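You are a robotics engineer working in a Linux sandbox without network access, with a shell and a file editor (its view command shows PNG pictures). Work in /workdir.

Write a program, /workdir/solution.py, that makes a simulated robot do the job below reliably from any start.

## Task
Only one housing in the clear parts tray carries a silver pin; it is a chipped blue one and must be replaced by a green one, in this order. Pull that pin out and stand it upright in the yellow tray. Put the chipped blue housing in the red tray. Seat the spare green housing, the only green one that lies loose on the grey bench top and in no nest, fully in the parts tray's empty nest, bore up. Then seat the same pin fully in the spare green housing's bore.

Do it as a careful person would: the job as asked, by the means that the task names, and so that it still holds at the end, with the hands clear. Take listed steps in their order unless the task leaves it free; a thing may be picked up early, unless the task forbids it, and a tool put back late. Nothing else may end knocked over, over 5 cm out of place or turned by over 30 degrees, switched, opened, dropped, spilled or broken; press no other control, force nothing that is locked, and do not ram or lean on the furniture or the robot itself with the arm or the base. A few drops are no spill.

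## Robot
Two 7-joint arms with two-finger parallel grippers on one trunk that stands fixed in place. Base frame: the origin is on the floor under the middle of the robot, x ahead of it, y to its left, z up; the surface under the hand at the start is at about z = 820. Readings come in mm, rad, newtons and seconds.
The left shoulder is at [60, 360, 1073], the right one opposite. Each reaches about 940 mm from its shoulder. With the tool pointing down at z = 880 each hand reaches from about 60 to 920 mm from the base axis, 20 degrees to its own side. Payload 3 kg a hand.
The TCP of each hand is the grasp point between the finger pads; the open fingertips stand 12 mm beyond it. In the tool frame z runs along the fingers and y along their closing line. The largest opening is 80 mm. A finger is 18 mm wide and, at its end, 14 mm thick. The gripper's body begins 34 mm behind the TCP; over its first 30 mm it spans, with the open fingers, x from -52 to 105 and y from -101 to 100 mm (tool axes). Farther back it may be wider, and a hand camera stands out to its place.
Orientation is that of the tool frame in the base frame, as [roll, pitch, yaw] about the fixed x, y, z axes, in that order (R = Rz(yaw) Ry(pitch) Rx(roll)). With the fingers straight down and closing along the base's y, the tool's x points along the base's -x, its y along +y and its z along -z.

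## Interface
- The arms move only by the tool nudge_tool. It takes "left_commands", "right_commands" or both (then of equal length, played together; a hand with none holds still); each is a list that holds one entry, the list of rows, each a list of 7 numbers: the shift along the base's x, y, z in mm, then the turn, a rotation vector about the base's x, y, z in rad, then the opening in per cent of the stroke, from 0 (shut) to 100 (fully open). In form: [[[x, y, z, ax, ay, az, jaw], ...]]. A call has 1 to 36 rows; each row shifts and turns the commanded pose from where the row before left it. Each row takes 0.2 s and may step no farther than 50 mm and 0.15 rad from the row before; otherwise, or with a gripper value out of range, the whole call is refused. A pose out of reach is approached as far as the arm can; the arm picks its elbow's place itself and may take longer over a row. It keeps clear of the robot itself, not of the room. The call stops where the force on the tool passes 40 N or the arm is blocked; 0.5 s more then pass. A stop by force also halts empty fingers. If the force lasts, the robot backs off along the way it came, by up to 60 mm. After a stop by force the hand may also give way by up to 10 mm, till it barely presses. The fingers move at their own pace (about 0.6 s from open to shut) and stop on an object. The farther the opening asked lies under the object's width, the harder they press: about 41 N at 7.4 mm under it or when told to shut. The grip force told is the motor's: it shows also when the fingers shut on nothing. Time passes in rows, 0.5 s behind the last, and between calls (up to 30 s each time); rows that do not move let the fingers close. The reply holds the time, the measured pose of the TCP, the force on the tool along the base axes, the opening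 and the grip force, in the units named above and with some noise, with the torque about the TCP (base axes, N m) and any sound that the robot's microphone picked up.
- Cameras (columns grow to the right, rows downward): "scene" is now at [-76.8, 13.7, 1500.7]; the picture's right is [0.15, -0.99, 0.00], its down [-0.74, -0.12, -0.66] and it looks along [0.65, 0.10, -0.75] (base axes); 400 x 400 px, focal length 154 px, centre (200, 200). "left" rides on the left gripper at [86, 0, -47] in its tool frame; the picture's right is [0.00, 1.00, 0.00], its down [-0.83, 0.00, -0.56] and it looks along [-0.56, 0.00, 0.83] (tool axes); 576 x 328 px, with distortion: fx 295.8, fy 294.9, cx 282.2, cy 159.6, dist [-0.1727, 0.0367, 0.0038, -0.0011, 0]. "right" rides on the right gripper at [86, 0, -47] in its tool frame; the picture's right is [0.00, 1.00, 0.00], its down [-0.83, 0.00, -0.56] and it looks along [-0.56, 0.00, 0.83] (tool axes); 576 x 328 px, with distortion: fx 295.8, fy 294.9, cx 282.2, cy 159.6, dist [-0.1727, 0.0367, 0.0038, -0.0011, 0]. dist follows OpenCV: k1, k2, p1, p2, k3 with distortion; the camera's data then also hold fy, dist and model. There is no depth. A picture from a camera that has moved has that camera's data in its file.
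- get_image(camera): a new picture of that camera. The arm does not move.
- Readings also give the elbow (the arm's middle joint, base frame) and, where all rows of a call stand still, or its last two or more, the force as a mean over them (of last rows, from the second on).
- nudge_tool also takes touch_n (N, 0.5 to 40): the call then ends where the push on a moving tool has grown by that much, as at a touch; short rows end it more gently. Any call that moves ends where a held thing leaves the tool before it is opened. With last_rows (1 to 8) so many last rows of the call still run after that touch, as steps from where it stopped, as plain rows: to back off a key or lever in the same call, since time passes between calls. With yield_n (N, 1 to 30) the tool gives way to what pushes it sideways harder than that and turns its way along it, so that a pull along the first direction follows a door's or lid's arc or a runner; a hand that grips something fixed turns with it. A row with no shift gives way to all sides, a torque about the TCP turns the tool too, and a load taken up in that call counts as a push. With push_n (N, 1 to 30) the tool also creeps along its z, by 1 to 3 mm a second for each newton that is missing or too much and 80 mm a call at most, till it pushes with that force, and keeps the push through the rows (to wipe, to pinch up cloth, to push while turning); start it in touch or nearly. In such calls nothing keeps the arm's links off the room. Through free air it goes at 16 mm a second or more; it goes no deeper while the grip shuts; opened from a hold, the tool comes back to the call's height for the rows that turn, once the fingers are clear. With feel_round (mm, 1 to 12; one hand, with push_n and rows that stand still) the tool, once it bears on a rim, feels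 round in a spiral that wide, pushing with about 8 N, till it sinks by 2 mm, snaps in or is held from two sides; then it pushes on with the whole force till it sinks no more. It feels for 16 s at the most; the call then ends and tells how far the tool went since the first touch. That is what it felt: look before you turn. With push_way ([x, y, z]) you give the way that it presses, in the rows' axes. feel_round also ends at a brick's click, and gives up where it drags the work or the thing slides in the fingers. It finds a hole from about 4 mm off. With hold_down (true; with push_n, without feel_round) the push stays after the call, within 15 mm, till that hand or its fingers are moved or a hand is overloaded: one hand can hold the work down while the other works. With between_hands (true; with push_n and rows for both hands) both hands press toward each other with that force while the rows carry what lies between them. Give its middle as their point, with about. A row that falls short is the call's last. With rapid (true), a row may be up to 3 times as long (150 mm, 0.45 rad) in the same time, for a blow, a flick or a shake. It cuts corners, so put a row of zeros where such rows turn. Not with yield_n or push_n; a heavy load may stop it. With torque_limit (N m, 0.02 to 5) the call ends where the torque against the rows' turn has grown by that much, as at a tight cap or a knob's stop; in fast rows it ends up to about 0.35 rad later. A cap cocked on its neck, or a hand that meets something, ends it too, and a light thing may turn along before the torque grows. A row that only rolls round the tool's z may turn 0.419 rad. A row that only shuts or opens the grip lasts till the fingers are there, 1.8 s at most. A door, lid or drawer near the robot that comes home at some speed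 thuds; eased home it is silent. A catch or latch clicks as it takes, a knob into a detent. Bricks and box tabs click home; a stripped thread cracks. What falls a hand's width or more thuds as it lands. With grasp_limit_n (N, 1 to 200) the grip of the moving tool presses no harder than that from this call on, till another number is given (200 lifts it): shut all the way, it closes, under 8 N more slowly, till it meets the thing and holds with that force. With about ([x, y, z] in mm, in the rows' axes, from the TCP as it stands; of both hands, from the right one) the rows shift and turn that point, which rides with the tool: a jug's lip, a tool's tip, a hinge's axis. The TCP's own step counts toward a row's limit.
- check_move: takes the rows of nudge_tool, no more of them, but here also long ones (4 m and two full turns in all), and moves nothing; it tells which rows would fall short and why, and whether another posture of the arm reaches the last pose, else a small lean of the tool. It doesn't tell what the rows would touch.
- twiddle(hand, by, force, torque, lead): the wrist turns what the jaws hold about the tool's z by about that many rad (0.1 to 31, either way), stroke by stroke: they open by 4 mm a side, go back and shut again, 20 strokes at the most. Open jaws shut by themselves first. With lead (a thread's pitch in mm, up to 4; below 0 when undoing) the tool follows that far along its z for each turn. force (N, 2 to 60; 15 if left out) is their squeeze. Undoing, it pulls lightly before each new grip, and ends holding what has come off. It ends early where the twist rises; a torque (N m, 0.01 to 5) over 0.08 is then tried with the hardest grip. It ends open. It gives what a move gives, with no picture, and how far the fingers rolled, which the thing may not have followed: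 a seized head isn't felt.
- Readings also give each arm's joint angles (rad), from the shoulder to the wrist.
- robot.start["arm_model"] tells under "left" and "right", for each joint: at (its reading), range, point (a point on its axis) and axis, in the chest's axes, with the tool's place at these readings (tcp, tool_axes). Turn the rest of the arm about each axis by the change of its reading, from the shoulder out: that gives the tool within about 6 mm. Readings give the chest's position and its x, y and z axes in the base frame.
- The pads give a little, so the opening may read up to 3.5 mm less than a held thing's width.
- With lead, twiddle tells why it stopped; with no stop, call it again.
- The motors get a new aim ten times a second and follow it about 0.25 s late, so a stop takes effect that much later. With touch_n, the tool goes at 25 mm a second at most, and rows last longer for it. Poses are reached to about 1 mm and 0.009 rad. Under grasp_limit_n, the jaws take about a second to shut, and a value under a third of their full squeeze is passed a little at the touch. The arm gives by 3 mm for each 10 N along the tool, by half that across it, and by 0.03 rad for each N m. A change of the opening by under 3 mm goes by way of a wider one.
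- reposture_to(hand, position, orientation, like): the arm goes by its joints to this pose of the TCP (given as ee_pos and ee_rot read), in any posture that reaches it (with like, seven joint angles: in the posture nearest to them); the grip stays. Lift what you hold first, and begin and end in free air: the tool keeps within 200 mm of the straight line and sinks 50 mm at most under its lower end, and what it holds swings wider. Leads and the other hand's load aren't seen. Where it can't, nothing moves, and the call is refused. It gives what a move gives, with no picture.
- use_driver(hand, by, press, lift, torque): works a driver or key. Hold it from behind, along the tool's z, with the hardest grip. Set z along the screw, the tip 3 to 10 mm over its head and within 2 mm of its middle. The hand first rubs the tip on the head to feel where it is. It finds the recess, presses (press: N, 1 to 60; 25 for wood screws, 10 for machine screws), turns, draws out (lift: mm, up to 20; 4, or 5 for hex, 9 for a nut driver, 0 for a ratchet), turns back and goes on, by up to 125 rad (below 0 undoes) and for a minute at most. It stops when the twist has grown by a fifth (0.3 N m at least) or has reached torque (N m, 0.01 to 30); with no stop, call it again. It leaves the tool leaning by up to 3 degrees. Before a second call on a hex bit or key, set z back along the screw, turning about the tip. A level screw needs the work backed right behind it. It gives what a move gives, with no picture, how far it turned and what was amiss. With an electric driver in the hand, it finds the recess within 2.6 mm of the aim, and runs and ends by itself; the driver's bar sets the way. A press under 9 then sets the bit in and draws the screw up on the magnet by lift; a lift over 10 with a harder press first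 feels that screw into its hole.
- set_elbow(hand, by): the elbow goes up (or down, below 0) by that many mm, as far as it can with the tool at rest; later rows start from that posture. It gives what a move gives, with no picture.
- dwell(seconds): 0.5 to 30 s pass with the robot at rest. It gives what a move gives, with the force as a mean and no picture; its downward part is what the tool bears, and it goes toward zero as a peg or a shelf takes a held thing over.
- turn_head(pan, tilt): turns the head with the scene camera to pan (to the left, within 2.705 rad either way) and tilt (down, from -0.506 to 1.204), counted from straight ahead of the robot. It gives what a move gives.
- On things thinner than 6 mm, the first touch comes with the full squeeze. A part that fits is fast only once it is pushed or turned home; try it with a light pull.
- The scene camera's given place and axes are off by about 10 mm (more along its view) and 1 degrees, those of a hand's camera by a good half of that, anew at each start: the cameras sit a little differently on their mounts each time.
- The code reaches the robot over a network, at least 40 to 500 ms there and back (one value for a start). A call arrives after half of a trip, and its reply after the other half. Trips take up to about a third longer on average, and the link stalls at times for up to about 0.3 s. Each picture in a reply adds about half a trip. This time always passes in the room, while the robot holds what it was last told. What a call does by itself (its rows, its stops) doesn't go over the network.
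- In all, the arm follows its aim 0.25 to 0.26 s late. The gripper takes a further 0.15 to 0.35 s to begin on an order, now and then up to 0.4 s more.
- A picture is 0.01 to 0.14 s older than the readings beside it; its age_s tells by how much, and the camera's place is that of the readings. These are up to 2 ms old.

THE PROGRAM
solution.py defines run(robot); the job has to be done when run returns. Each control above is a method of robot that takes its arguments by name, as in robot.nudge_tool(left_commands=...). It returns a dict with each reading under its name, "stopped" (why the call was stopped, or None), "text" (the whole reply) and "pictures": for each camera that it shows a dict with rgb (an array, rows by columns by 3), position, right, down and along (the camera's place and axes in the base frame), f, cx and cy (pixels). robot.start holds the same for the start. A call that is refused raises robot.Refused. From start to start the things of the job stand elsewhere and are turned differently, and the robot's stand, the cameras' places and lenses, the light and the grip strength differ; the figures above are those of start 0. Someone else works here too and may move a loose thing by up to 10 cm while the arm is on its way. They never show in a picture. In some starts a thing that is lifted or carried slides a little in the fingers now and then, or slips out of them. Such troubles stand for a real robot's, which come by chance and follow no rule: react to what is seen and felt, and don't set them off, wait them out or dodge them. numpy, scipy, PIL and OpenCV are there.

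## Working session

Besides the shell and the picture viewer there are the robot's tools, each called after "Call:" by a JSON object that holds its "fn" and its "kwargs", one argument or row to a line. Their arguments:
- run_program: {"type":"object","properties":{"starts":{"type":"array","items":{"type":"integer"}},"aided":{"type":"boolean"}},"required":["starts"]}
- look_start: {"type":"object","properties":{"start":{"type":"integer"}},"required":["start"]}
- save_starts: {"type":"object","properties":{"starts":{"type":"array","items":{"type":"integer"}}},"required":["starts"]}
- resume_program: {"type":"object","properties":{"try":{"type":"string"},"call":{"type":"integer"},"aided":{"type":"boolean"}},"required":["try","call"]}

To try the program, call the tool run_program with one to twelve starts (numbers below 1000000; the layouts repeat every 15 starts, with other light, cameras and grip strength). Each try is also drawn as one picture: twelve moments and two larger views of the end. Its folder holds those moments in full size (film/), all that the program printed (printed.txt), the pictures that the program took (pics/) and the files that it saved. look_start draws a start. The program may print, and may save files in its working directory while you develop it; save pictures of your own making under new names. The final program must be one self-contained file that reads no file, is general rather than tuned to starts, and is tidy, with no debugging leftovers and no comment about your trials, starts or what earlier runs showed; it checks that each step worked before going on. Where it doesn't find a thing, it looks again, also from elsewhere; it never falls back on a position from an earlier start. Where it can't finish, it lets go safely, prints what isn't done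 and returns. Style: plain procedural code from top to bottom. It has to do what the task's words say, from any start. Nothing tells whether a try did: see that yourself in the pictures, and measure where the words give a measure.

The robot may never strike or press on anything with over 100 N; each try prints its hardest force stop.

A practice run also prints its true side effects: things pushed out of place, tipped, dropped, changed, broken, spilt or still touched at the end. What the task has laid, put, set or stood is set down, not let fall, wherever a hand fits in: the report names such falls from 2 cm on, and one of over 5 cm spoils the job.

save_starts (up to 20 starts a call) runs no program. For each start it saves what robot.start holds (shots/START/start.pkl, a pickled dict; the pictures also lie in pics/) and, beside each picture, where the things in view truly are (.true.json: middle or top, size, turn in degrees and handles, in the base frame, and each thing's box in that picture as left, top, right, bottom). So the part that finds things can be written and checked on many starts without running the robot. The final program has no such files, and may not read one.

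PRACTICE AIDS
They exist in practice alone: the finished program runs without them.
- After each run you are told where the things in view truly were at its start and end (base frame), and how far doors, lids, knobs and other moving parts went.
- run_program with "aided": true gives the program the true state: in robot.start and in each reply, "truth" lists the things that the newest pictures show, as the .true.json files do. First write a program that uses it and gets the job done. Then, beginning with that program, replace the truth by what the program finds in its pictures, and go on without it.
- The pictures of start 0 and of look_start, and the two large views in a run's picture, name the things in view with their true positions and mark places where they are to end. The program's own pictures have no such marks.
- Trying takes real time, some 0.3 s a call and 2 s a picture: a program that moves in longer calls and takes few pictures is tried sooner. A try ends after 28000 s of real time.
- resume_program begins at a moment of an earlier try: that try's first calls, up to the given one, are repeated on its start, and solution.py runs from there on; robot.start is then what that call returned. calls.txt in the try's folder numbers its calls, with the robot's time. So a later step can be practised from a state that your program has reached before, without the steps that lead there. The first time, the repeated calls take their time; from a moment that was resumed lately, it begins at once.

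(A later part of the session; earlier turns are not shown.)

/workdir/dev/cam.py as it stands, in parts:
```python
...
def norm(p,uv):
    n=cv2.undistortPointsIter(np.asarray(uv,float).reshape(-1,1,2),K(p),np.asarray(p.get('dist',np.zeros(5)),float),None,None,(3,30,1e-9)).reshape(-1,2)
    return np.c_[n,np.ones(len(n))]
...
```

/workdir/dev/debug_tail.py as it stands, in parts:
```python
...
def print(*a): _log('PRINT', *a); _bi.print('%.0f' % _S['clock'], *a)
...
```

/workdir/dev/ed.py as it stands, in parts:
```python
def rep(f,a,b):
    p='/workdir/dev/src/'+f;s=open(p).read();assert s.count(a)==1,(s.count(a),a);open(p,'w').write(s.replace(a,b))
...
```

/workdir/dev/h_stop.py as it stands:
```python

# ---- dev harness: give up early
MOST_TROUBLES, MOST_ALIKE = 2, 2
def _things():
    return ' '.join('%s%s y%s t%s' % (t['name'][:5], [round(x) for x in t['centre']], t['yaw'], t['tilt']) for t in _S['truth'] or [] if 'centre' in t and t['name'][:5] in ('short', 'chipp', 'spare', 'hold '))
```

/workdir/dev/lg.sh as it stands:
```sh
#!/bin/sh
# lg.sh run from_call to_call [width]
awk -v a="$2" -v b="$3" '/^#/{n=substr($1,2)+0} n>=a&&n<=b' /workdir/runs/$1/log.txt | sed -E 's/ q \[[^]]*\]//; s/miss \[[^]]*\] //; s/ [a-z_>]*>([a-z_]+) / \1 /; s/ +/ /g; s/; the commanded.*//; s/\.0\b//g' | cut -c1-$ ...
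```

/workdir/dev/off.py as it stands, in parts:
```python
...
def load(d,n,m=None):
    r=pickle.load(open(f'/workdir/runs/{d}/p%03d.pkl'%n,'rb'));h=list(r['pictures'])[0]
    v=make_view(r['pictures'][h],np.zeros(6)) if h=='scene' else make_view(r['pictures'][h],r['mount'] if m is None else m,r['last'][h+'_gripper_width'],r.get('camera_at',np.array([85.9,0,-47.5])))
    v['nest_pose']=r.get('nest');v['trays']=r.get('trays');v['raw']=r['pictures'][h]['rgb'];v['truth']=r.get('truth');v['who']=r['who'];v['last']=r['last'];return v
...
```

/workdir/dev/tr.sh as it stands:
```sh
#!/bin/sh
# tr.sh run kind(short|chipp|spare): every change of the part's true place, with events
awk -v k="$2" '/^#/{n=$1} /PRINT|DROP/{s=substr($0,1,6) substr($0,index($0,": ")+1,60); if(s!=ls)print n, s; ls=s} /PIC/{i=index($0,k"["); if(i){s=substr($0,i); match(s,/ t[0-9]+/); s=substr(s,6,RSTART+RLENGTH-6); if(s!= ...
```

```bash
cd /workdir/dev; diff -r src_v5 src | head -150; cat h_far.py; ls ../runs | tail -4
```

```text
diff -r src_v5/b_geom.py src/b_geom.py
244c244
< def tray_in_view(view, colour, middle, half):
---
> def tray_in_views(views, colour, middle, half):
247c247
<     shown = colour_at(view, colour, points) * on_open_bench(points)
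---
>     shown = sum(colour_at(view, colour, points) for view in views).clip(-1, 1) * on_open_bench(points)
diff -r src_v5/e1_find.py src/e1_find.py
62c62
<     return tray_in_view(job["scene"], colour, np.array([480.0, 0.0, BENCH_Z]), 561.0)
---
>     return tray_in_views([job["scene"]], colour, np.array([480.0, 0.0, BENCH_Z]), 561.0)
90c90
<         tray = job["trays"][colour] = tray_in_view(view, colour, aimed, 240.0)
---
>         tray = job["trays"][colour] = tray_in_views([view], colour, aimed, 240.0)
169,170c169,180
< def changes(job):
<     """Places that look different since the first survey, and not because a housing stands there now."""
---
> def follow_trays(job, views):
>     """Measure the trays anew; a falling part may have knocked one aside."""
>     for colour, tray in job["trays"].items():
>         if tray:
>             job["trays"][colour] = tray_in_views(views, colour, tray[0], 240.0) or tray
>             measure_tray(job, colour, views)
> 
> 
> def changes(job, place):
>     """Spots that look different since the first survey, but for the housings; plain ones near the place first."""
>     views = survey(job)
>     follow_trays(job, views)
172c182
<     changed, seen = np.sum([differs(*pair, points) for pair in zip(job["survey"], survey(job))], 0)
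---
>     changed, seen = np.sum([differs(*pair, points) for pair in zip(job["survey"], views)], 0)
177c187,189
<     return peaks(cv2.GaussianBlur(np.float32(share), (0, 0), 7.0), points, 0.14, 42, 14)
---
>     share = cv2.GaussianBlur(np.float32(share), (0, 0), 7.0)
>     spots = peaks(share, np.dstack([points, share]), 0.14, 42)
>     return [spot[:3] for spot in sorted(spots, key=lambda spot: (80 + apart(spot, place)) / spot[3])]
194c206
<         yield from ((spot, 30.0) for spot in sorted(changes(job), key=lambda spot: apart(spot, last)))
---
>         yield from ((spot, 30.0) for spot in changes(job, last))
203,204c215,216
<     changed = changes(job)
<     return [(spot, 24.0) for spot in changed] + [(job["nest"][1], 30.0)] + [(spot, 60.0) for spot in changed]
---
>     changed = changes(job, job["pin"]["last_seen"])
>     return [(spot, 24.0) for spot in changed] + [(job["nest"][1], 30.0)] + [(spot, 60.0) for spot in changed[:8]]
diff -r src_v5/e2_stray.py src/e2_stray.py
69c69
<     """Shut the fingers on the part, check the width between them, and lift it."""
---
>     """Shut the fingers on the part, and check the width between them."""
72d71
<     rot, place, heading, lean = hand_pose(job)
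77c76
<     rot, foot = compose(invert((rot, place)), pose)
---
>     rot, foot = compose(invert(hand_pose(job)[:2]), pose)
81c80,94
<     move(job, place + UP * 30, heading, lean, step=8.0)
---
> 
> 
> def lift_off(job):
>     move(job, hand_pose(job)[1] + UP * 30, step=8.0)
> 
> 
> def draw_from_under_rims(job):
>     """Shift the held part a little, if it lies so close to a tray that it would catch the rim on its way up."""
>     part, tool = job["held"], hand_pose(job)[:2]
>     points = apply(tool, np.vstack([gripper(part["width"]), apply(part["grasp"], skin(part["kind"]))])) + UP * 6
>     wide = widened(obstacles(job, part), 6.0)
>     shifts = [length * outward(way) for length in (0, 5, 10) for way in np.radians(np.arange(0, 360, 30))]
>     shift = min(shifts, key=lambda each: np.sum(points[:, 2] < height_at(wide, points + each)))
>     if shift.any() and on_open_bench(tool[1]):
>         move(job, tool[1] + shift + UP * 1.5, step=3.0)
111a125,126
>     draw_from_under_rims(job)
>     lift_off(job)
diff -r src_v5/f_job.py src/f_job.py
50a51
>     lift_off(job)

# ---- dev harness: let go of the part over the station on its way to the nest
_travel = travel
_DROPS = {}
MOST_TROUBLES, MOST_ALIKE = 14, 5
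def travel(job, place, heading, lean=LEAN):
    step = job['todo'][0][0] if job['todo'] else ''
    if not _DROPS:
        _DROPS['rng'] = np.random.default_rng(int(abs(job['robot'].start['left_ee_pos'][0] * 1000)))
    if job['held'] and not job['held']['astray'] and step not in _DROPS and job['held']['kind'] in _KINDS and apart(place, hand_pose(job)[1]) > 120 and place[0] > 750:
        _DROPS[step] = 1
        rows = rows_to(job, kept_low(job, route(job, place, heading, lean)), 30.0, 0.13)
        xs = hand_pose(job)[1][0] + np.cumsum(np.array(rows)[:, 0])
        k = min(int(np.argmax(xs > _DROPS['rng'].uniform(690, 830))), len(rows) - 1)
        rows = [list(r) for r in rows[:k + 2]] + still(job, 1)
        for r in rows[k:]: r[6] = (GRIP_WIDTH[job['held']['kind']] + 16) / 0.8
        _log('DROP', job['held']['kind'])
        for first in range(0, len(rows), 36):
            job['reply'] = job['robot'].nudge_tool(**{job['hand'] + '_commands': [rows[first:first + 36]]})
            arm(job)["heading"] += sum(row[5] for row in rows[first:first + 36]) / 2
            arm(job)["heading"] = hand_pose(job)[2]
        play(job, still(job, 4))
        raise RuntimeError('harness: did not drop')
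    return _travel(job, place, heading, lean)
_locate = locate
def locate(job, part):
    try: return _locate(job, part)
    except RuntimeError as e:
        if 'not found' in str(e): raise KeyError('harness: give up, ' + str(e))
        raise
_KINDS = ('green', 'pin')
031_start135
032_start135
033_start135
034_start135
```

```bash
cd /workdir/dev; PYTHONPATH=. python3 - <<'EOF'
from ed import *
rep('e1_find.py','''but for the housings; plain ones near the place first."""''','''but for the housings. Strong ones near the place lead."""''')
EOF
sed "s/^_KINDS = .*/_KINDS = ('pin',)/" h_drop.py > h_pin.py; tail -2 h_stop.py >> h_pin.py; ./build.sh dev h_pin.py; awk 'length>120' src/*.py
```

```text
1660 /workdir/solution.py
```

Call:
{"fn": "run_program", "kwargs": {
  "starts": [90,80,93,81,82,84],
  "aided": true
}}

```text
start 90: the program ran to its end; ended at 659 s after 281 calls; force stops 0; side effects: none; picture: runs/035_start90/film.png
truly, at the start (base frame, mm): short aluminium pin middle [871.0, 129.0, 911.0], turned -90.0 degrees; hold tray top [453.0, 167.0, 823.0], turned -88.0 degrees; chipped bearing housing middle [871.0, 129.0, 898.0], turned -90.0 degrees; reject tray middle [590.0, -135.0, 837.0], turned -90.0 degrees; spare bearing housing middle [277.0, 145.0, 830.0], turned -66.0 degrees; middle left green nest top [871.0, 129.0, 887.0], turned -90.0 degrees; bore top [277.0, 145.0, 820.0], turned -46.0 degrees; recipe dial middle [555.0, 317.0, 880.0], turned to -45.0 degrees (shut -45.0, open 45.0); beacon switch middle [555.0, 372.0, 880.0], turned to 90.0 degrees (shut 0.0, open 90.0); inspect button middle [555.0, 262.0, 880.0], slid to -0.0 (shut 0.0, open 4.0); camera switch middle [555.0, 425.0, 880.0], turned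 to 90.0 degrees (shut 0.0, open 90.0); aluminium pin middle [533.0, -249.0, 853.0], turned -90.0 degrees; aluminium pin middle [637.0, -249.0, 853.0], turned -90.0 degrees; bearing housing middle [772.0, -136.0, 898.0], turned -91.0 degrees; aluminium pin middle [585.0, -301.0, 853.0], turned -90.0 degrees; bearing housing middle [772.0, -218.0, 898.0], turned -90.0 degrees
truly, at the end (base frame, mm): short aluminium pin middle [872.0, 129.0, 911.0], turned -157.0 degrees; hold tray top [453.0, 167.0, 823.0], turned -88.0 degrees; chipped bearing housing middle [589.0, -134.0, 835.0], turned -127.0 degrees; reject tray middle [590.0, -135.0, 837.0], turned -90.0 degrees; spare bearing housing middle [871.0, 129.0, 897.0], turned 90.0 degrees; middle left green nest top [871.0, 129.0, 887.0], turned -90.0 degrees; bore top [871.0, 129.0, 887.0], turned 110.0 degrees; camera data plug middle [540.0, -483.0, 877.0], turned 90.0 degrees; laptop power plug middle [540.0, -397.0, 865.0], turned 90.0 degrees; laptop middle [719.0, -717.0, 973.0], turned -122.0 degrees; aluminium pin middle [585.0, -301.0, 853.0], turned -90.0 degrees; aluminium pin middle [533.0, -249.0, 853.0], turned -90.0 degrees; pin block middle [585.0, -275.0, 832.0], turned 0.0 degrees
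truly, parts that move: recipe dial turns from -45 (shut) to 45 (open) degrees: -45 at the start, -45 to -45 on the way, -45 at the end; beacon switch turns from 0 (shut) to 90 (open) degrees: 90 at the start, 90 to 90 on the way, 90 at the end; inspect button slides from 0 (shut) to 4 (open) mm: -0 at the start, -0 to -0 on the way, -0 at the end; camera switch turns from 0 (shut) to 90 (open) degrees: 90 at the start, 90 to 90 on the way, 90 at the end
75 standing the pin in the yellow tray: the pin slipped out of the fingers
320 seating the spare housing in the nest: the spare housing is no longer where it was
432 seating the pin in the spare housing: the pin slipped out of the fingers
659 The job is done.

start 80: the program ran to its end; ended at 240 s after 179 calls; force stops 11, the hardest at 40 N; side effects: none; picture: runs/035_start80/film.png
truly, at the start (base frame, mm): short aluminium pin middle [871.0, 129.0, 911.0], turned -90.0 degrees; hold tray top [395.0, 208.0, 822.0], turned -44.0 degrees; chipped bearing housing middle [871.0, 129.0, 898.0], turned -90.0 degrees; reject tray middle [590.0, -135.0, 837.0], turned -90.0 degrees; spare bearing housing middle [438.0, -27.0, 830.0], turned 84.0 degrees; middle left green nest top [871.0, 129.0, 887.0], turned -90.0 degrees; bore top [438.0, -27.0, 820.0], turned 104.0 degrees; aluminium pin middle [637.0, -249.0, 853.0], turned -90.0 degrees; inspect button middle [555.0, 262.0, 880.0], slid to -0.0 (shut 0.0, open 4.0); aluminium pin middle [585.0, -301.0, 853.0], turned -90.0 degrees; aluminium pin middle [533.0, -249.0, 853.0], turned -90.0 degrees; recipe dial middle [555.0, 317.0, 880.0], turned to -45.0 degrees (shut -45.0, open 45.0); bearing housing middle [772.0, -218.0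, 898.0], turned -90.0 degrees; bearing housing middle [772.0, -298.0, 898.0], turned -90.0 degrees; laptop power plug middle [540.0, -397.0, 865.0], turned 90.0 degrees; pin block middle [585.0, -275.0, 832.0], turned 0.0 degrees
truly, at the end (base frame, mm): short aluminium pin middle [566.0, 80.0, 844.0], turned 176.0 degrees; hold tray top [392.0, 209.0, 822.0], turned -44.0 degrees; chipped bearing housing middle [871.0, 129.0, 898.0], turned -90.0 degrees; reject tray middle [590.0, -135.0, 837.0], turned -90.0 degrees; spare bearing housing middle [438.0, -27.0, 830.0], turned 84.0 degrees; middle left green nest top [871.0, 129.0, 887.0], turned -90.0 degrees; bore top [438.0, -27.0, 820.0], turned 104.0 degrees; camera data plug middle [540.0, -483.0, 877.0], turned 90.0 degrees; camera switch middle [555.0, 425.0, 880.0], turned to 90.0 degrees (shut 0.0, open 90.0); laptop power plug middle [540.0, -397.0, 865.0], turned 90.0 degrees; beacon switch middle [555.0, 372.0, 880.0], turned to 90.0 degrees (shut 0.0, open 90.0); laptop middle [719.0, -717.0, 973.0], turned -122.0 degrees; aluminium pin middle [585.0, -301.0, 853.0], turned -90.0 degrees; aluminium pin middle [533.0, -249.0, 853.0], turned -90.0 degrees; pin block middle [585.0, -275.0, 832.0], turned 0.0 degrees; hold tray middle [392.0, 209.0, 837.0], turned -44.0 degrees
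truly, parts that move: inspect button slides from 0 (shut) to 4 (open) mm: -0 at the start, -0 to -0 on the way, -0 at the end; recipe dial turns from -45 (shut) to 45 (open) degrees: -45 at the start, -45 to -45 on the way, -45 at the end; beacon switch turns from 0 (shut) to 90 (open) degrees: 90 at the start, 90 to 90 on the way, 90 at the end; camera switch turns from 0 (shut) to 90 (open) degrees: 90 at the start, 90 to 90 on the way, 90 at the end
 yellow tray: stopped in row 3 (left hand): the force on the tool passed its limit at 40 N (the readings are from after the stop); the commanded pose is now the measured one
105 standing the pin in the yellow tray: stopped in row 3 (left hand): the force on the tool passed its limit at 40 N (the readings are from after the stop); the commanded pose is now the measured one
120 standing the pin in the yellow tray: stopped in row 1 (left hand): the force on the tool passed its limit at 40 N (the readings are from after the stop); the commanded pose is now the measured one
126 standing the pin in the yellow tray: stopped in row 3 (left hand): the force on the tool passed its limit at 40 N (the readings are from after the stop); the commanded pose is now the measured one
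138 standing the pin in the yellow tray: stopped in row 1 (left hand): the force on the tool passed its limit at 40 N (the readings are from after the stop); the commanded pose is now the measured one
154 standing the pin in the yellow tray: stopped in row 1 (left hand): the force on the tool passed its limit at 40 N (the readings are from after the stop); the commanded pose is now the measured one
161 standing the pin in the yellow tray: stopped in row 3 (left hand): the force on the tool passed its limit at 40 N (the readings are from after the stop); the commanded pose is now the measured one
176 standing the pin in the yellow tray: stopped in row 1 (left hand): the force on the tool passed its limit at 40 N (the readings are from after the stop); the commanded pose is now the measured one
196 standing the pin in the yellow tray: the pin does not go all the way down
203 standing the pin in the yellow tray: stopped in row 3 (left hand): the force on the tool passed its limit at 40 N (the readings are from after the stop); the commanded pose is now the measured one
210 standing the pin in the yellow tray: stopped in row 3 (left hand): the force on the tool passed its limit at 40 N (the readings are from after the stop); the commanded pose is now the measured one
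216 standing the pin in the yellow tray: stopped in row 3 (left hand): the force on the tool passed its limit at 40 N (the readings are from after the stop); the commanded pose is now the measured one
228 clearing the hands: the arm reaches no free spot on the bench
240 Not done: standing the pin in the yellow tray; putting the chipped housing in the red tray; seating the spare housing in the nest; seating the pin in the spare housing

start 93: the program ran to its end; ended at 424 s after 229 calls; force stops 0; side effects: none; picture: runs/035_start93/film.png
truly, at the start (base frame, mm): short aluminium pin middle [871.0, -71.0, 911.0], turned -90.0 degrees; hold tray top [400.0, 3.0, 822.0], turned -164.0 degrees; chipped bearing housing middle [871.0, -71.0, 898.0], turned -90.0 degrees; reject tray middle [590.0, -335.0, 837.0], turned -90.0 degrees; spare bearing housing middle [350.0, -228.0, 830.0], turned -118.0 degrees; middle left green nest top [871.0, -71.0, 887.0], turned -90.0 degrees; bore top [350.0, -228.0, 820.0], turned -98.0 degrees; hold tray middle [400.0, 3.0, 837.0], turned -164.0 degrees; aluminium pin middle [533.0, -449.0, 853.0], turned -90.0 degrees; inspect button middle [555.0, 62.0, 880.0], slid to -0.0 (shut 0.0, open 4.0); recipe dial middle [555.0, 117.0, 880.0], turned to -45.0 degrees (shut -45.0, open 45.0); pass tray middle [590.0, -195.0, 837.0], turned -90.0 degrees; beacon switch middle [555.0, 172.0, 880.0], turned to 90.0 degrees (shut 0.0, open 90.0); aluminium pin middle [637.0, -449.0, 853.0], turned -90.0 degrees; aluminium pin middle [585.0, -501.0, 853.0], turned -90.0 degrees; pin block middle [585.0, -475.0, 832.0], turned 0.0 degrees
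truly, at the end (base frame, mm): 
truly, parts that move: inspect button slides from 0 (shut) to 4 (open) mm: -0 at the start, -0 to -0 on the way, -0 at the end; recipe dial turns from -45 (shut) to 45 (open) degrees: -45 at the start, -45 to -45 on the way, -45 at the end; beacon switch turns from 0 (shut) to 90 (open) degrees: 90 at the start, 90 to 90 on the way, 90 at the end; camera switch turns from 0 (shut) to 90 (open) degrees: 90 at the start, 90 to 90 on the way, 90 at the end
64 standing the pin in the yellow tray: the pin slipped out of the fingers
309 seating the pin in the spare housing: the pin slipped out of the fingers
424 The job is done.

start 81: the program ran to its end; ended at 418 s after 224 calls; force stops 0; side effects: none; picture: runs/035_start81/film.png
truly, at the start (base frame, mm): short aluminium pin middle [871.0, 129.0, 911.0], turned -90.0 degrees; hold tray top [590.0, 145.0, 822.0], turned -90.0 degrees; chipped bearing housing middle [871.0, 129.0, 898.0], turned -90.0 degrees; reject tray middle [616.0, -139.0, 837.0], turned -88.0 degrees; spare bearing housing middle [374.0, 155.0, 830.0], turned -51.0 degrees; middle left green nest top [871.0, 129.0, 887.0], turned -90.0 degrees; bore top [374.0, 155.0, 820.0], turned -31.0 degrees; inspect button middle [555.0, 262.0, 880.0], slid to -0.0 (shut 0.0, open 4.0); recipe dial middle [555.0, 317.0, 880.0], turned to -45.0 degrees (shut -45.0, open 45.0); beacon switch middle [555.0, 372.0, 880.0], turned to 90.0 degrees (shut 0.0, open 90.0); camera switch middle [555.0, 425.0, 880.0], turned to 90.0 degrees (shut 0.0, open 90.0); hold tray middle [590.0, 145.0, 837.0], turned -90.0 degrees; aluminium pin middle [533.0, -249.0, 853.0], turned -90.0 degrees; bearing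 housing middle [772.0, 129.0, 897.0], turned -91.0 degrees; aluminium pin middle [585.0, -301.0, 853.0], turned -90.0 degrees; aluminium pin middle [637.0, -249.0, 853.0], turned -90.0 degrees
truly, at the end (base frame, mm): short aluminium pin middle [870.0, 127.0, 911.0], turned 117.0 degrees; hold tray top [590.0, 145.0, 822.0], turned -90.0 degrees; chipped bearing housing middle [617.0, -139.0, 835.0], turned -122.0 degrees; reject tray middle [616.0, -139.0, 837.0], turned -88.0 degrees; spare bearing housing middle [870.0, 127.0, 897.0], turned 90.0 degrees; middle left green nest top [871.0, 129.0, 887.0], turned -90.0 degrees; bore top [870.0, 127.0, 887.0], turned 110.0 degrees; camera data plug middle [540.0, -483.0, 877.0], turned 90.0 degrees; laptop power plug middle [540.0, -397.0, 865.0], turned 90.0 degrees; beacon switch middle [555.0, 372.0, 880.0], turned to 90.0 degrees (shut 0.0, open 90.0); recipe dial middle [555.0, 317.0, 880.0], turned to -45.0 degrees (shut -45.0, open 45.0); laptop middle [719.0, -717.0, 973.0], turned -122.0 degrees; inspect button middle [555.0, 262.0, 880.0], slid to -0.0 (shut 0.0, open 4.0); aluminium pin middle [585.0, -301.0, 853.0], turned -90.0 degrees; aluminium pin middle [533.0, -249.0, 853.0], turned -90.0 degrees; pin block middle [585.0, -275.0, 832.0], turned 0.0 degrees
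truly, parts that move: inspect button slides from 0 (shut) to 4 (open) mm: -0 at the start, -0 to -0 on the way, -0 at the end; recipe dial turns from -45 (shut) to 45 (open) degrees: -45 at the start, -45 to -45 on the way, -45 at the end; beacon switch turns from 0 (shut) to 90 (open) degrees: 90 at the start, 90 to 90 on the way, 90 at the end; camera switch turns from 0 (shut) to 90 (open) degrees: 90 at the start, 90 to 90 on the way, 90 at the end
72 standing the pin in the yellow tray: the pin slipped out of the fingers
291 seating the pin in the spare housing: the pin slipped out of the fingers
418 The job is done.

start 82: the program ran to its end; ended at 776 s after 368 calls; force stops 0; side effects: none; picture: runs/035_start82/film.png
truly, at the start (base frame, mm): short aluminium pin middle [871.0, 129.0, 911.0], turned -90.0 degrees; hold tray top [590.0, 145.0, 822.0], turned -90.0 degrees; chipped bearing housing middle [871.0, 129.0, 898.0], turned -90.0 degrees; reject tray middle [590.0, -135.0, 837.0], turned -90.0 degrees; spare bearing housing middle [342.0, -19.0, 830.0], turned -51.0 degrees; middle left green nest top [871.0, 129.0, 887.0], turned -90.0 degrees; bore top [342.0, -19.0, 820.0], turned -31.0 degrees; inspect button middle [555.0, 262.0, 880.0], slid to -0.0 (shut 0.0, open 4.0); recipe dial middle [555.0, 317.0, 880.0], turned to -45.0 degrees (shut -45.0, open 45.0); beacon switch middle [555.0, 372.0, 880.0], turned to 90.0 degrees (shut 0.0, open 90.0); camera switch middle [555.0, 425.0, 880.0], turned to 90.0 degrees (shut 0.0, open 90.0); hold tray middle [590.0, 145.0, 837.0], turned -90.0 degrees; aluminium pin middle [533.0, -249.0, 853.0], turned -90.0 degrees; aluminium pin middle [637.0, -249.0, 853.0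], turned -90.0 degrees; aluminium pin middle [585.0, -301.0, 853.0], turned -90.0 degrees; pin block middle [585.0, -275.0, 832.0], turned 0.0 degrees
truly, at the end (base frame, mm): 
truly, parts that move: inspect button slides from 0 (shut) to 4 (open) mm: -0 at the start, -0 to -0 on the way, -0 at the end; recipe dial turns from -45 (shut) to 45 (open) degrees: -45 at the start, -45 to -45 on the way, -45 at the end; beacon switch turns from 0 (shut) to 90 (open) degrees: 90 at the start, 90 to 90 on the way, 90 at the end; camera switch turns from 0 (shut) to 90 (open) degrees: 90 at the start, 90 to 90 on the way, 90 at the end
73 standing the pin in the yellow tray: the pin slipped out of the fingers
198 standing the pin in the yellow tray: the pin slipped out of the fingers
444 seating the pin in the spare housing: the pin slipped out of the fingers
515 seating the pin in the spare housing: the pin slipped out of the fingers
614 seating the pin in the spare housing: the pin did not come down onto the bench
623 seating the pin in the spare housing: the pin slipped out of the fingers
776 The job is done.

start 84: the program ran to its end; ended at 750 s after 334 calls; force stops 0; side effects: none; picture: runs/035_start84/film.png
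truly, at the start (base frame, mm): short aluminium pin middle [871.0, 29.0, 911.0], turned -90.0 degrees; hold tray top [590.0, 45.0, 822.0], turned -90.0 degrees; chipped bearing housing middle [871.0, 29.0, 898.0], turned -90.0 degrees; reject tray middle [590.0, -235.0, 837.0], turned -90.0 degrees; spare bearing housing middle [246.0, 97.0, 830.0], turned 19.0 degrees; middle left green nest top [871.0, 29.0, 887.0], turned -90.0 degrees; bore top [246.0, 97.0, 820.0], turned 39.0 degrees; bearing housing middle [772.0, -236.0, 898.0], turned -91.0 degrees; beacon switch middle [555.0, 272.0, 880.0], turned to 90.0 degrees (shut 0.0, open 90.0); camera switch middle [555.0, 325.0, 880.0], turned to 90.0 degrees (shut 0.0, open 90.0); bearing housing middle [772.0, -318.0, 898.0], turned -90.0 degrees; bearing housing middle [772.0, -131.0, 897.0], turned -90.0 degrees; aluminium pin middle [637.0, -349.0, 853.0], turned -90.0 degrees; recipe dial middle [555.0, 217.0, 880.0], turned to -45.0 degrees (shut -45.0, open 45.0); aluminium pin middle [533.0, -349.0, 853.0], turned -90.0 degrees; inspect button middle [555.0, 162.0, 880.0], slid to -0.0 (shut 0.0, open 4.0)
truly, at the end (base frame, mm): hold tray top [590.0, 45.0, 822.0], turned -90.0 degrees; chipped bearing housing middle [590.0, -235.0, 835.0], turned -120.0 degrees; reject tray middle [590.0, -235.0, 837.0], turned -90.0 degrees; spare bearing housing middle [873.0, 27.0, 897.0], turned -90.0 degrees; middle left green nest top [871.0, 29.0, 887.0], turned -90.0 degrees; bore top [873.0, 27.0, 887.0], turned -70.0 degrees; camera data plug middle [540.0, -583.0, 877.0], turned 90.0 degrees; laptop power plug middle [540.0, -497.0, 865.0], turned 90.0 degrees; aluminium pin middle [585.0, -401.0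, 853.0], turned -90.0 degrees; aluminium pin middle [533.0, -349.0, 853.0], turned -90.0 degrees; camera switch middle [555.0, 325.0, 880.0], turned to 90.0 degrees (shut 0.0, open 90.0); pin block middle [585.0, -375.0, 832.0], turned 0.0 degrees; beacon switch middle [555.0, 272.0, 880.0], turned to 90.0 degrees (shut 0.0, open 90.0); aluminium pin middle [637.0, -349.0, 853.0], turned -90.0 degrees; recipe dial middle [555.0, 217.0, 880.0], turned to -45.0 degrees (shut -45.0, open 45.0)
truly, parts that move: beacon switch turns from 0 (shut) to 90 (open) degrees: 90 at the start, 90 to 90 on the way, 90 at the end; camera switch turns from 0 (shut) to 90 (open) degrees: 90 at the start, 90 to 90 on the way, 90 at the end; recipe dial turns from -45 (shut) to 45 (open) degrees: -45 at the start, -45 to -45 on the way, -45 at the end; inspect button slides from 0 (shut) to 4 (open) mm: -0 at the start, -0 to -0 on the way, -0 at the end
69 standing the pin in the yellow tray: the pin slipped out of the fingers
269 seating the pin in the spare housing: the pin slipped out of the fingers
348 seating the pin in the spare housing: the pin slipped out of the fingers
396 seating the pin in the spare housing: the pin is out of reach
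450 seating the pin in the spare housing: the pin is out of reach
506 seating the pin in the spare housing: the pin is out of reach
564 seating the pin in the spare housing: the pin is out of reach
628 seating the pin in the spare housing: the pin is out of reach
680 seating the pin in the spare housing: the pin is out of reach
732 seating the pin in the spare housing: the pin is out of reach
750 Not done: seating the pin in the spare housing
```

```bash
cd /workdir/dev; ./lg.sh 035_start80 22 62 190 | grep -v "^ fit" | head -70
```

```text
#22 PIC 10 look_down_on short[871, 129, 911] y-90 t0 chipp[871, 129, 898] y-90 t0 spare[438, -27, 830] y84 t0 hold [395, 208, 837] y-44 t0
 grasp_heading -0.27595795095295306
#23 52.1 follow l 13 [872.3 129.7 966. ] h-15.5 l28.8 F [-0.7, 0.2, -0.1] w 37.6 
#24 PIC 11 look_again short[871, 129, 911] y-90 t0 chipp[871, 129, 898] y-90 t0 spare[438, -27, 830] y84 t0
#25 53.3 settle l 1 [870.7 128.9 953.3] h-15.6 l29.3 F [0.4, 0.3, -0.5] w 37.6 
#26 54.7 take_standing l 4 [870.6 128.3 934.6] h-15.9 l29.2 F [0.2, -0.4, -0.6] w 37.6 
#27 PIC 12 look_again short[871, 129, 911] y-90 t0 chipp[871, 129, 898] y-90 t0 spare[438, -27, 830] y84 t0
#28 55.9 settle l 1 [870.5 129.7 932.8] h-16.3 l28.7 F [0.3, 0.7, 0.5] w 37.6 
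#29 57.1 take_standing l 3 [870.4 129.6 927.4] h-15.5 l28.8 F [0.4, 0, -1.4] w 37.6 
#30 58.6 set_jaw l 2 [870.4 129.6 927.4] h-15.5 l28.8 F [0.1, 0.5, 0.3] w 24.2 
#31 60 lift_off l 4 [871.1 129.4 956.8] h-15.5 l28.8 F [0.6, 0.2, 0.8] w 24.2 
DROP pin
#32 64.5 look_down_on l 19 [532.3 70.7 909.2] h-15.8 l28.9 F [0, 0.1, 0.3] w 36.4 
#33 66.3 look_down_on l 4 [532.4 70.8 909. ] h-15.8 l28.8 F [-0.3, 0.7, -1] w 23.5 
PRINT standing the pin in the yellow tray: harness: did not drop
#34 73.2 follow l 19 [370.3 229.4 929.7] h-22.7 l29.2 F [0, 0.3, -1.2] w 23.5 
#35 PIC 13 look_down_on short[381, 226, 900] y-61 t3 chipp[871, 129, 898] y-90 t0 spare[438, -27, 830] y84 t0 hold [395, 208, 837] y-44 t0
 tray_in_views ['yellow'] (([396., 210., 824.]), np.float64(0.7853981633974483))
#36 76.7 follow l 10 [392.9 209.4 924. ] h-22.5 l28.7 F [0.4, 0.3, -0.1] w 23.5 
#37 78 lower l 3 [396.4 208.1 879.1] h-22.8 l29 F [-0.3, 1.7, -1.4] w 23.5 
#38 PIC 14 look_in_hand short[406, 204, 851] y-61 t3 chipp[871, 129, 898] y-90 t0 spare[438, -27, 830] y84 t0 hold [395, 208, 837] y-44 t0
#39 80 press_down l 16 [394.6 207.2 877.7] h-22.7 l29 F [-0.6, 0.9, -0.6] w 23.5 3 (left hand): TOUCH
#40 PIC 15 look_in_hand short[404, 204, 848] y-61 t2 chipp[871, 129, 898] y-90 t0 spare[438, -27, 830] y84 t0 hold [395, 208, 837] y-44 t0
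#41 82.1 lower l 2 [395. 206.8 888.1] h-22.4 l28.7 F [0.7, -0.1, -0.4] w 23.5 
#42 83.4 lower l 3 [389.4 209. 852.5] h-22.9 l34.8 F [4, -3.1, 22.2] w 24 
#43 PIC 16 look_in_hand short[401, 204, 848] y-66 t1 chipp[871, 129, 898] y-90 t0 spare[438, -27, 830] y84 t0 hold [395, 208, 837] y-44 t0
#44 85.1 press_down l 10 [388.9 209.4 851.9] h-22.9 l34.7 F [-0.7, -0.5, -1] w 23.7 2 (left hand): TOUCH
#45 PIC 17 look_in_hand short[401, 204, 848] y-66 t0 chipp[871, 129, 898] y-90 t0 spare[438, -27, 830] y84 t0 hold [395, 208, 837] y-44 t0
#46 86.8 lower l 2 [389.8 209.9 862.1] h-22.8 l34.7 F [-0.3, 1.1, -0.7] w 23.7 
#47 87.9 lower l 2 [386.3 209.3 844.9] h-22.8 l23.1 F [1.6, -1.6, 24.8] w 23.9 
#48 PIC 18 look_in_hand short[398, 204, 848] y-66 t0 chipp[871, 129, 898] y-90 t0 spare[438, -27, 830] y84 t0 hold [395, 208, 837] y-44 t0
#49 89.9 press_down l 12 [385.2 210.5 839.5] h-22.5 l22.7 F [-0.6, -0.2, -1.1] w 23.5 3 (left hand): TOUCH
#50 PIC 19 look_in_hand short[397, 205, 849] y-66 t0 chipp[871, 129, 898] y-90 t0 spare[438, -27, 830] y84 t0 hold [394, 209, 837] y-44 t0
#51 91.6 lower l 2 [385. 211.4 850.3] h-22.7 l22.3 F [-0.5, 0.1, -0.9] w 23.5 
PRINT standing the pin in the yellow tray: the pin does not go all the way down
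#52 93.4 follow l 11 [377.9 214.9 890.4] h-23.3 l23.2 F [0.7, -0.4, -0.7] w 23.5 
#53 PIC 20 look_down_on short[390, 210, 900] y-67 t1 chipp[871, 129, 898] y-90 t0 spare[438, -27, 830] y84 t0 hold [394, 209, 837] y-44 t0
 tray_in_views ['yellow'] (([395.5, 209.2, 824. ]), np.float64(0.7853981633974483))
#54 96.8 follow l 9 [383.2 212.1 880.7] h-22.9 l23.2 F [-0.4, 0.8, -1] w 23.5 
#55 98.3 lower l 3 [383.1 209.9 838.9] h-23.3 l22.1 F [-1, 0.2, 1.6] w 23.5 3 (left hand): the force on the tool passed i 
PRINT standing the pin in the yellow tray: stopped in row 3 (left hand): the force on the tool passed its limit at 40 N (the readings are from after the stop)
#56 100.2 follow l 11 [377.7 214. 890.3] h-23.3 l23.5 F [0, 0.2, -1.1] w 23.5 
#57 PIC 21 look_down_on short[390, 209, 900] y-67 t1 chipp[871, 129, 898] y-90 t0 spare[438, -27, 830] y84 t0 hold [394, 209, 837] y-44 t0
 tray_in_views ['yellow'] (([394.1, 210. , 824. ]), np.float64(0.7853981633974483))
#58 103.5 follow l 9 [381.3 213.4 880.8] h-23 l22.9 F [-0.3, -0.7, 0] w 23.5 
#59 105.2 lower l 3 [384.9 211.9 838.8] h-23.5 l22.5 F [0.7, -0.6, 2.6] w 23.5 3 (left hand): the force on the tool passed i 
PRINT standing the pin in the yellow tray: stopped in row 3 (left hand): the force on the tool passed its limit at 40 N (the readings are from after the stop)
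#60 106.8 follow l 11 [383.8 213.3 885. ] h-23.6 l22.6 F [0.7, 0.6, -0.4] w 23.5 
#61 PIC 22 look_down_on short[396, 208, 894] y-67 t0 chipp[871, 129, 898] y-90 t0 spare[438, -27, 830] y84 t0 hold [394, 209, 837] y-44 t0
 tray_in_views ['yellow'] (([394.3, 209.6, 824. ]), np.float64(0.7853981633974483))
#62 110 follow l 9 [382.5 212.5 880.9] h-23.3 l22.7 F [0.5, 0.4, -1] w 23.5 
```

```bash
cd /workdir/dev; ./tr.sh 035_start84 short | head -30; grep -n "check_move" ../runs/035_start84/log.txt | sed -n '1,200p' | tail -22 | cut -c1-190 | head -8
```

```text
#4 p1 look_over_bench [871, 29, 911] y-90.0 t0
#31 DROP pDROP pin
#35 PRINT  the pin slipped out of the fingers
#37 p13 look_down_on [593, 68, 848] y-112.0 t0
#76 p28 let_go [591, 43, 848] y152.0 t0
#149 DROP pDROP pin
#153 PRINT  the pin slipped out of the fingers
#155 p52 look_down_on [773, 47, 931] y173.0 t0
#186 PRINT  the pin slipped out of the fingers
#188 p64 look_down_on [871, 385, 893] y85.0 t90
#210 PRINT  the pin is out of reach
#334 PRINT  seating the pin in the spare housing
75:#52 check_move every row is in reach
158:#109 check_move every row is in reach
247:#174 check_move every row is in reach
```

```bash
cd /workdir/dev; ./lg.sh 035_start80 37 51 150 | grep -v "^#.*PIC" | head -60; R=../runs/035_start80; python3 mont.py 2 1.0 $R/p013.pkl $R/p014.pkl $R/p016.pkl $R/p018.pkl; sed -n '/^def pad_outline/,/^def fit_standing/p' src/c1_fit.py
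```

```text
#37 78 lower l 3 [396.4 208.1 879.1] h-22.8 l29 F [-0.3, 1.7, -1.4] w 23.5 
 fit pin x1 [401.1 207. 858.5] yaw -46.7 tilt 5.3 q 0.69 [-6.4 -0.4 21.5]
 fit pin x1 [404.4 205.1 869.6] yaw -43.9 tilt 4.6 q 0.65 
 fit pin x1 [404.3 205.3 868.7] yaw -44.9 tilt 3.5 q 0.57 
 fit pin x1 [403.8 205.5 866.2] yaw -44.4 tilt 1.2 q 0.65 
#39 80 press_down l 16 [394.6 207.2 877.7] h-22.7 l29 F [-0.6, 0.9, -0.6] w 23.5 3 (left hand): TOUCH
 fit pin x1 [402.8 205. 866.2] yaw -46.8 tilt 4.2 q 0.58 [ 1.5 -0.2 14.4]
 fit pin x1 [403.3 204.6 869.9] yaw -47.5 tilt 17.9 q 0.56 
 fit pin x1 [403.4 204.6 869.1] yaw -44.5 tilt 8 q 0.61 
 fit pin x1 [403.2 204.8 867.5] yaw -45.7 tilt 5 q 0.63 
#41 82.1 lower l 2 [395. 206.8 888.1] h-22.4 l28.7 F [0.7, -0.1, -0.4] w 23.5 
#42 83.4 lower l 3 [389.4 209. 852.5] h-22.9 l34.8 F [4, -3.1, 22.2] w 24 
 fit pin x1 [402.4 205.1 841.5] yaw -45.9 tilt 6 q 0.32 [ 4.5 -0.1 17. ]
 fit pin x1 [398.7 206.9 858.4] yaw -46.7 tilt 12.3 q 0.37 
 fit pin x1 [398.4 207. 858.4] yaw -46.6 tilt 9.1 q 0.37 
 fit pin x1 [398.2 207. 861.1] yaw -46 tilt 3.4 q 0.37 
#44 85.1 press_down l 10 [388.9 209.4 851.9] h-22.9 l34.7 F [-0.7, -0.5, -1] w 23.7 2 (left hand): TOUCH
 fit pin x1 [402. 205.5 842.9] yaw -46 tilt 4.8 q 0.34 [ 5.5 -0.1 15.4]
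 fit pin x1 [398.3 207.3 857.3] yaw -47 tilt 12.4 q 0.40 
 fit pin x1 [398.4 207.1 858.5] yaw -46.3 tilt 9.7 q 0.40 
 fit pin x1 [398.4 207.1 859.4] yaw -46.2 tilt 6.7 q 0.40 
#46 86.8 lower l 2 [389.8 209.9 862.1] h-22.8 l34.7 F [-0.3, 1.1, -0.7] w 23.7 
#47 87.9 lower l 2 [386.3 209.3 844.9] h-22.8 l23.1 F [1.6, -1.6, 24.8] w 23.9 
 fit pin x1 [396.3 206.7 847.9] yaw -46.5 tilt 1.3 q 0.00 [10.3 -0.3 1.3]
 fit pin x1 [385. 210.5 847.3] yaw -47 tilt 16.5 q 0.23 
 fit pin x1 [390.1 209.8 857. ] yaw -46.8 tilt 4.9 q 0.27 
 fit pin x1 [385.5 210.3 848.4] yaw -46.7 tilt 15.2 q 0.27 
#49 89.9 press_down l 12 [385.2 210.5 839.5] h-22.5 l22.7 F [-0.6, -0.2, -1.1] w 23.5 3 (left hand): TOUCH
 fit pin x1 [394.9 207.8 843.3] yaw -46.4 tilt 1 q 0.00 [10.3 -0.3 1.3]
 fit pin x1 [382.5 212.9 851.6] yaw -46 tilt 4.3 q 0.27 
 fit pin x1 [382.9 212.9 851. ] yaw -46.1 tilt 8.3 q 0.27 
 fit pin x1 [380.8 213.4 847.5] yaw -46.1 tilt 11.9 q 0.27 
#51 91.6 lower l 2 [385. 211.4 850.3] h-22.7 l22.3 F [-0.5, 0.1, -0.9] w 23.5 
PRINT standing the pin in the yellow tray: the pin does not go all the way down
def pad_outline(view, pose):
    """The borders between a black finger pad and the light finger or the background."""
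    lines = [np.linspace(a, b, 10) for a, b in (((8.8, 9.3, -3.5), (8.8, 9.3, 7.0)),
                                                ((8.8, 2.5, 9.4), (8.8, 7.0, 9.4)),
                                                ((6.3, 8.1, -6.0), (1.8, 8.1, -6.0)))]
    points = np.vstack(lines)
    normals = np.vstack([normals_of(project(view, apply(pose, line)), False) for line in lines])
    away = project(view, apply(pose, points)) - project(view, apply(pose, np.array([8.8, 3.0, 0.0])))
    return points, normals * np.sign((normals * away).sum(1, keepdims=True))


def outline(view, kind, pose):
    """The points of a part, in its own frame, that should show as edges, and their outward normals."""
    if kind == "pad":
        return pad_outline(view, pose)
    loops = [flatten(view, apply(pose, loop)) for loop in LOOPS[kind]]
    points, spots = np.vstack(LOOPS[kind]), np.vstack(loops)
    normals = np.vstack([normals_of(loop) for loop in loops])
    seen_from = apply(invert(pose), eye(view)[1])
    off_axis = np.hypot(*seen_from[:2])
    if kind == "nest":
        side = np.ones(len(points))
    else:
        close, wide = [covers(loops, spots - gap * normals) * 1.0 - covers(loops, spots + gap * normals)
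                       for gap in (0.0006, 0.008)]
        side = close * (close == wide)
    if kind in BOSS_RADIUS and abs(seen_from[2]) > 3.3 * off_axis:
        # Looking into the bore, its wall is dark, and the rims of the near face show all the way round.
        loop = np.repeat(range(len(loops)), [len(each) for each in loops])
        for k, way in {3: -1, 4: 1, 5: 0}.items() if seen_from[2] > 0 else {4: 0, 5: -1}.items():
            side[loop == k] = way
    if kind.endswith("pin"):
        side[:len(side) // 2] *= kind == "pin"
        side[(points[:, 2] > PIN_LENGTH - 2) & (seen_from[2] > PIN_LENGTH)] = 1
        for way in (1, -1) if off_axis > 1.5 * PIN_RADIUS else ():
            flank = outward(np.arctan2(seen_from[1], seen_from[0]) + way * np.arccos(PIN_RADIUS / off_axis))
            line = PIN_RADIUS * flank + np.outer(np.linspace(points[0, 2] + 2, PIN_LENGTH - 4, 14), UP)
            points, side = np.vstack([points, line]), np.r_[side, np.ones(len(line))]
            normals = np.vstack([normals, normals_of(flatten(view, apply(pose, line)), False)])
    keep = (side != 0) & in_sight(view, apply(pose, points))
    return points[keep], normals[keep] * side[keep, None]


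def edge_strength(view, kind, pixels, normals, blur=0.75):
    """How strongly the kind's edge shows at the pixels: a colour step, any step, or a white line."""
    if kind == "nest":
        inner, middle, outer = [sample(view[kind], pixels + gap * normals) for gap in (-2, 0, 2)]
        return middle - (inner + outer) / 2
    image = view["rgb"] if kind.endswith("pin") else view[kind]
    step = sample(image, pixels - blur * normals) - sample(image, pixels + blur * normals)
    return np.linalg.norm(step, axis=-1) if kind.endswith("pin") else step


def find_edges(view, kind, pixels, normals, reach):
    """The best edge along each normal within reach (pixels), and a weight for it."""
    offsets = span(reach + 0.5, 0.5)
    strength = edge_strength(view, kind, pixels[:, None] + offsets[:, None] * normals[:, None], normals[:, None])
    inner = strength[:, 1:-1]
    score = inner * (inner >= strength[:, 2:]) * (inner > strength[:, :-2]) * np.exp(-(offsets[1:-1] / reach) ** 2)
    best, each = score.argmax(1) + 1, np.arange(len(pixels))
    a, b, c = strength[each, best - 1], strength[each, best], strength[each, best + 1]
    shift = offsets[best] + 0.5 * np.clip(0.5 * (a - c) / np.minimum(a - 2 * b + c, -1e-6), -1, 1)
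    inside = ((pixels > 3) & (pixels < np.array(view["rgb"].shape[1::-1]) - 4)).all(1)
    return pixels + shift[:, None] * normals, inside * (score.max(1) > 2.5) * np.sqrt(np.clip(b / 16, 0, 1))


def shift_scores(view, kind, pose, shifts, rough=False):
    """How well the part's outline meets edges after each of the shifts, from 0 to 1."""
    points, normals = [each[::3 if rough else 1] for each in outline(view, kind, pose)]
    if len(points) < 10:
        return np.zeros(len(shifts))
    pixels = project(view, apply(pose, points) + shifts[:, None])
    strength = edge_strength(view, kind, pixels, normals, 3.0 if rough else 0.75)
    return (np.maximum(strength, 0) / (np.abs(strength) + 12)).mean(1)


def fit(views, parts, guess, spread, reaches=(4.0, 2.5, 1.5)):
    """Adjust numbers till the outlines of parts(view, numbers), a list of (kind, pose), meet the edges.

    Returns the numbers and the share of the outlines that lies on an edge.
    """
    numbers = guess = np.array(guess, float)

    def misses(trial):
        placed = [parts(view, trial) for view in views]
        return np.concatenate([((project(views[v], apply(placed[v][k][1], points)) - edges) * normals).sum(1)
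                               for v, k, points, normals, edges, _ in marks])

    for reach in reaches:
        marks = []
        for v, view in enumerate(views):
            for k, (kind, pose) in enumerate(parts(view, numbers)):
                points, normals = outline(view, kind, pose)
                if len(points):
                    found = find_edges(view, kind, project(view, apply(pose, points)), normals, reach)
                    marks.append((v, k, points, normals, *found))
        if not marks:
            return numbers, 0.0
        weights = np.concatenate([mark[-1] for mark in marks])
        numbers = least_squares(lambda trial: np.r_[misses(trial) * weights, 0.3 * (trial - guess) / spread],
                                numbers, loss="cauchy", f_scale=reach / 4, x_scale=spread, max_nfev=12).x
    return numbers, float(np.sum(weights * (np.abs(misses(numbers)) < 0.9)) / max(len(weights), 30))


def fit_pose(views, kind, pose, spread, held=False, **options):
    """Refine a pose, given in the tool's frame if held; spread is how far it may shift and turn."""
    pivot = UP * HEIGHT.get(kind, 0.0) / 2

    def moved(numbers):
        rot = turn(numbers[3:]) @ pose[0]
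        return rot, apply(pose, pivot) + numbers[:3] - rot @ pivot

    def parts(view, numbers):
        return [(kind, compose(view["tool"], moved(numbers)) if held else moved(numbers))]

    numbers, quality = fit(views, parts, np.zeros(6), np.array(spread, float), **options)
    return moved(numbers), quality


def fit_standing(views, kind, place, reach, yaws=(0.0,), rise=0.01, tilt=1e-4):
```

View /tmp/a.png

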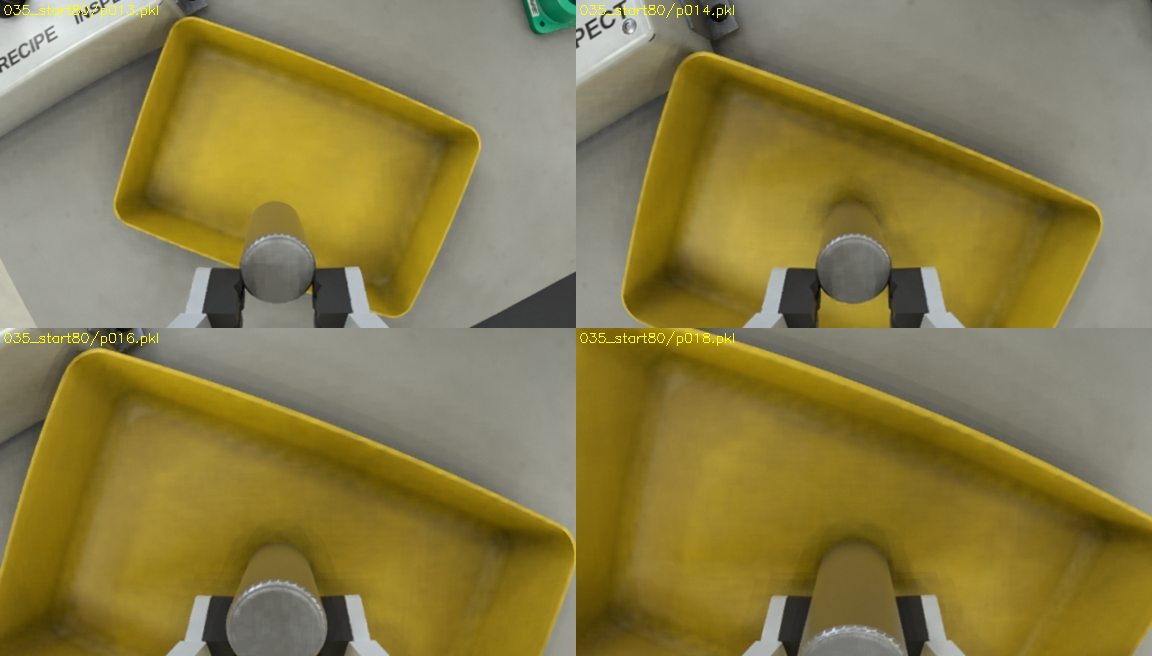

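```bash
cd /workdir/dev; cat > t_slide2.py <<'EOF'
import glob,re,numpy as np
from scipy.spatial.transform import Rotation
import pickle
from multiprocessing import Pool
def one(d):
    L=open(d+'/log.txt').read().split('\n');out=[];harness=False;last=None
    for i,l in enumerate(L):
        if l.startswith('DROP'): harness=True
        if 'slipped' in l: harness=False
        m=re.search(r'PIC (\d+) (\S+)',l)
        if not m or 'look_in_hand' not in m.group(2) or 'lower' not in m.group(2) : continue
        r=pickle.load(open(d+'/p%03d.pkl'%int(m.group(1)),'rb'))
        if not r.get('truth'): return []
        h=list(r['pictures'])[0];R=Rotation.from_euler('xyz',r['last'][h+'_ee_rot']).as_matrix();p=np.array(r['last'][h+'_ee_pos'])
        w=r['last'][h+'_gripper_width'];nm,nom={0:('short',16),1:('chipp',11.5),2:('spare',11.5)}[0 if w<30 else 1 if w<37.5 else 2]
        t=[t for t in r['truth'] if t['name'].startswith(nm)]
        if not t: continue
        c=(np.array(t[0]['centre'])-p)@R-nom*np.array([-np.sin(.506),0,np.cos(.506)])
        f=re.search(r'fit (\w+|seated pin) x1 \[([^\]]*)\]',L[i+1]) 
        if np.linalg.norm(c)>4 and (last is None or np.linalg.norm(c-last)>2.5): out.append('%s %s %s %s tilt %s %s'%(d.split('/')[-1],m.group(1),nm,c.round(1),t[0]['tilt'],'HARNESS' if harness else ''))
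        last=c
    return out
if __name__=='__main__':
    with Pool(4) as p:
        for o in p.imap(one,[d for d in sorted(glob.glob('/workdir/runs/0[123]*')) if glob.glob(d+'/p001.pkl')]):
            for s in o[:6]: print(s)
EOF
timeout 500 python3 t_slide2.py | head -90
```

```text
010_start1 15 chipp [-5.8 -0.  10.2] tilt 4 
014_start30 177 spare [-5.7  0.4  9.7] tilt 0 
015_start34 15 chipp [-5.9  0.   7.1] tilt 2 
015_start36 15 chipp [-4.1 -0.1  3.7] tilt 3 
015_start41 17 chipp [-7.9  0.7 11.1] tilt 4 
015_start42 27 spare [-5.2  0.1  8.7] tilt 0 
021_start54 61 spare [-2.4  0.   3.8] tilt 1 
024_start68 21 chipp [-4.3  0.2  6.7] tilt 2 
024_start71 23 chipp [-1.8  0.4  3.8] tilt 2 
025_start70 21 chipp [-4.6  0.7 10.4] tilt 4 
032_start135 21 chipp [-3.5  0.2  4.7] tilt 1 
035_start80 14 short [ 3.2  0.4 15.6] tilt 3 HARNESS
035_start80 16 short [15.6  0.1 -3.1] tilt 1 HARNESS
035_start80 18 short [ 20.8   0.3 -11.8] tilt 0 HARNESS
035_start80 19 short [ 23.4   0.6 -17.7] tilt 0 HARNESS
035_start82 63 spare [-1.4  0.4  4. ] tilt 1 
035_start84 33 chipp [-5.3 -0.3  7. ] tilt 2 
035_start90 35 chipp [-3.5 -0.2  4.1] tilt 0 
```

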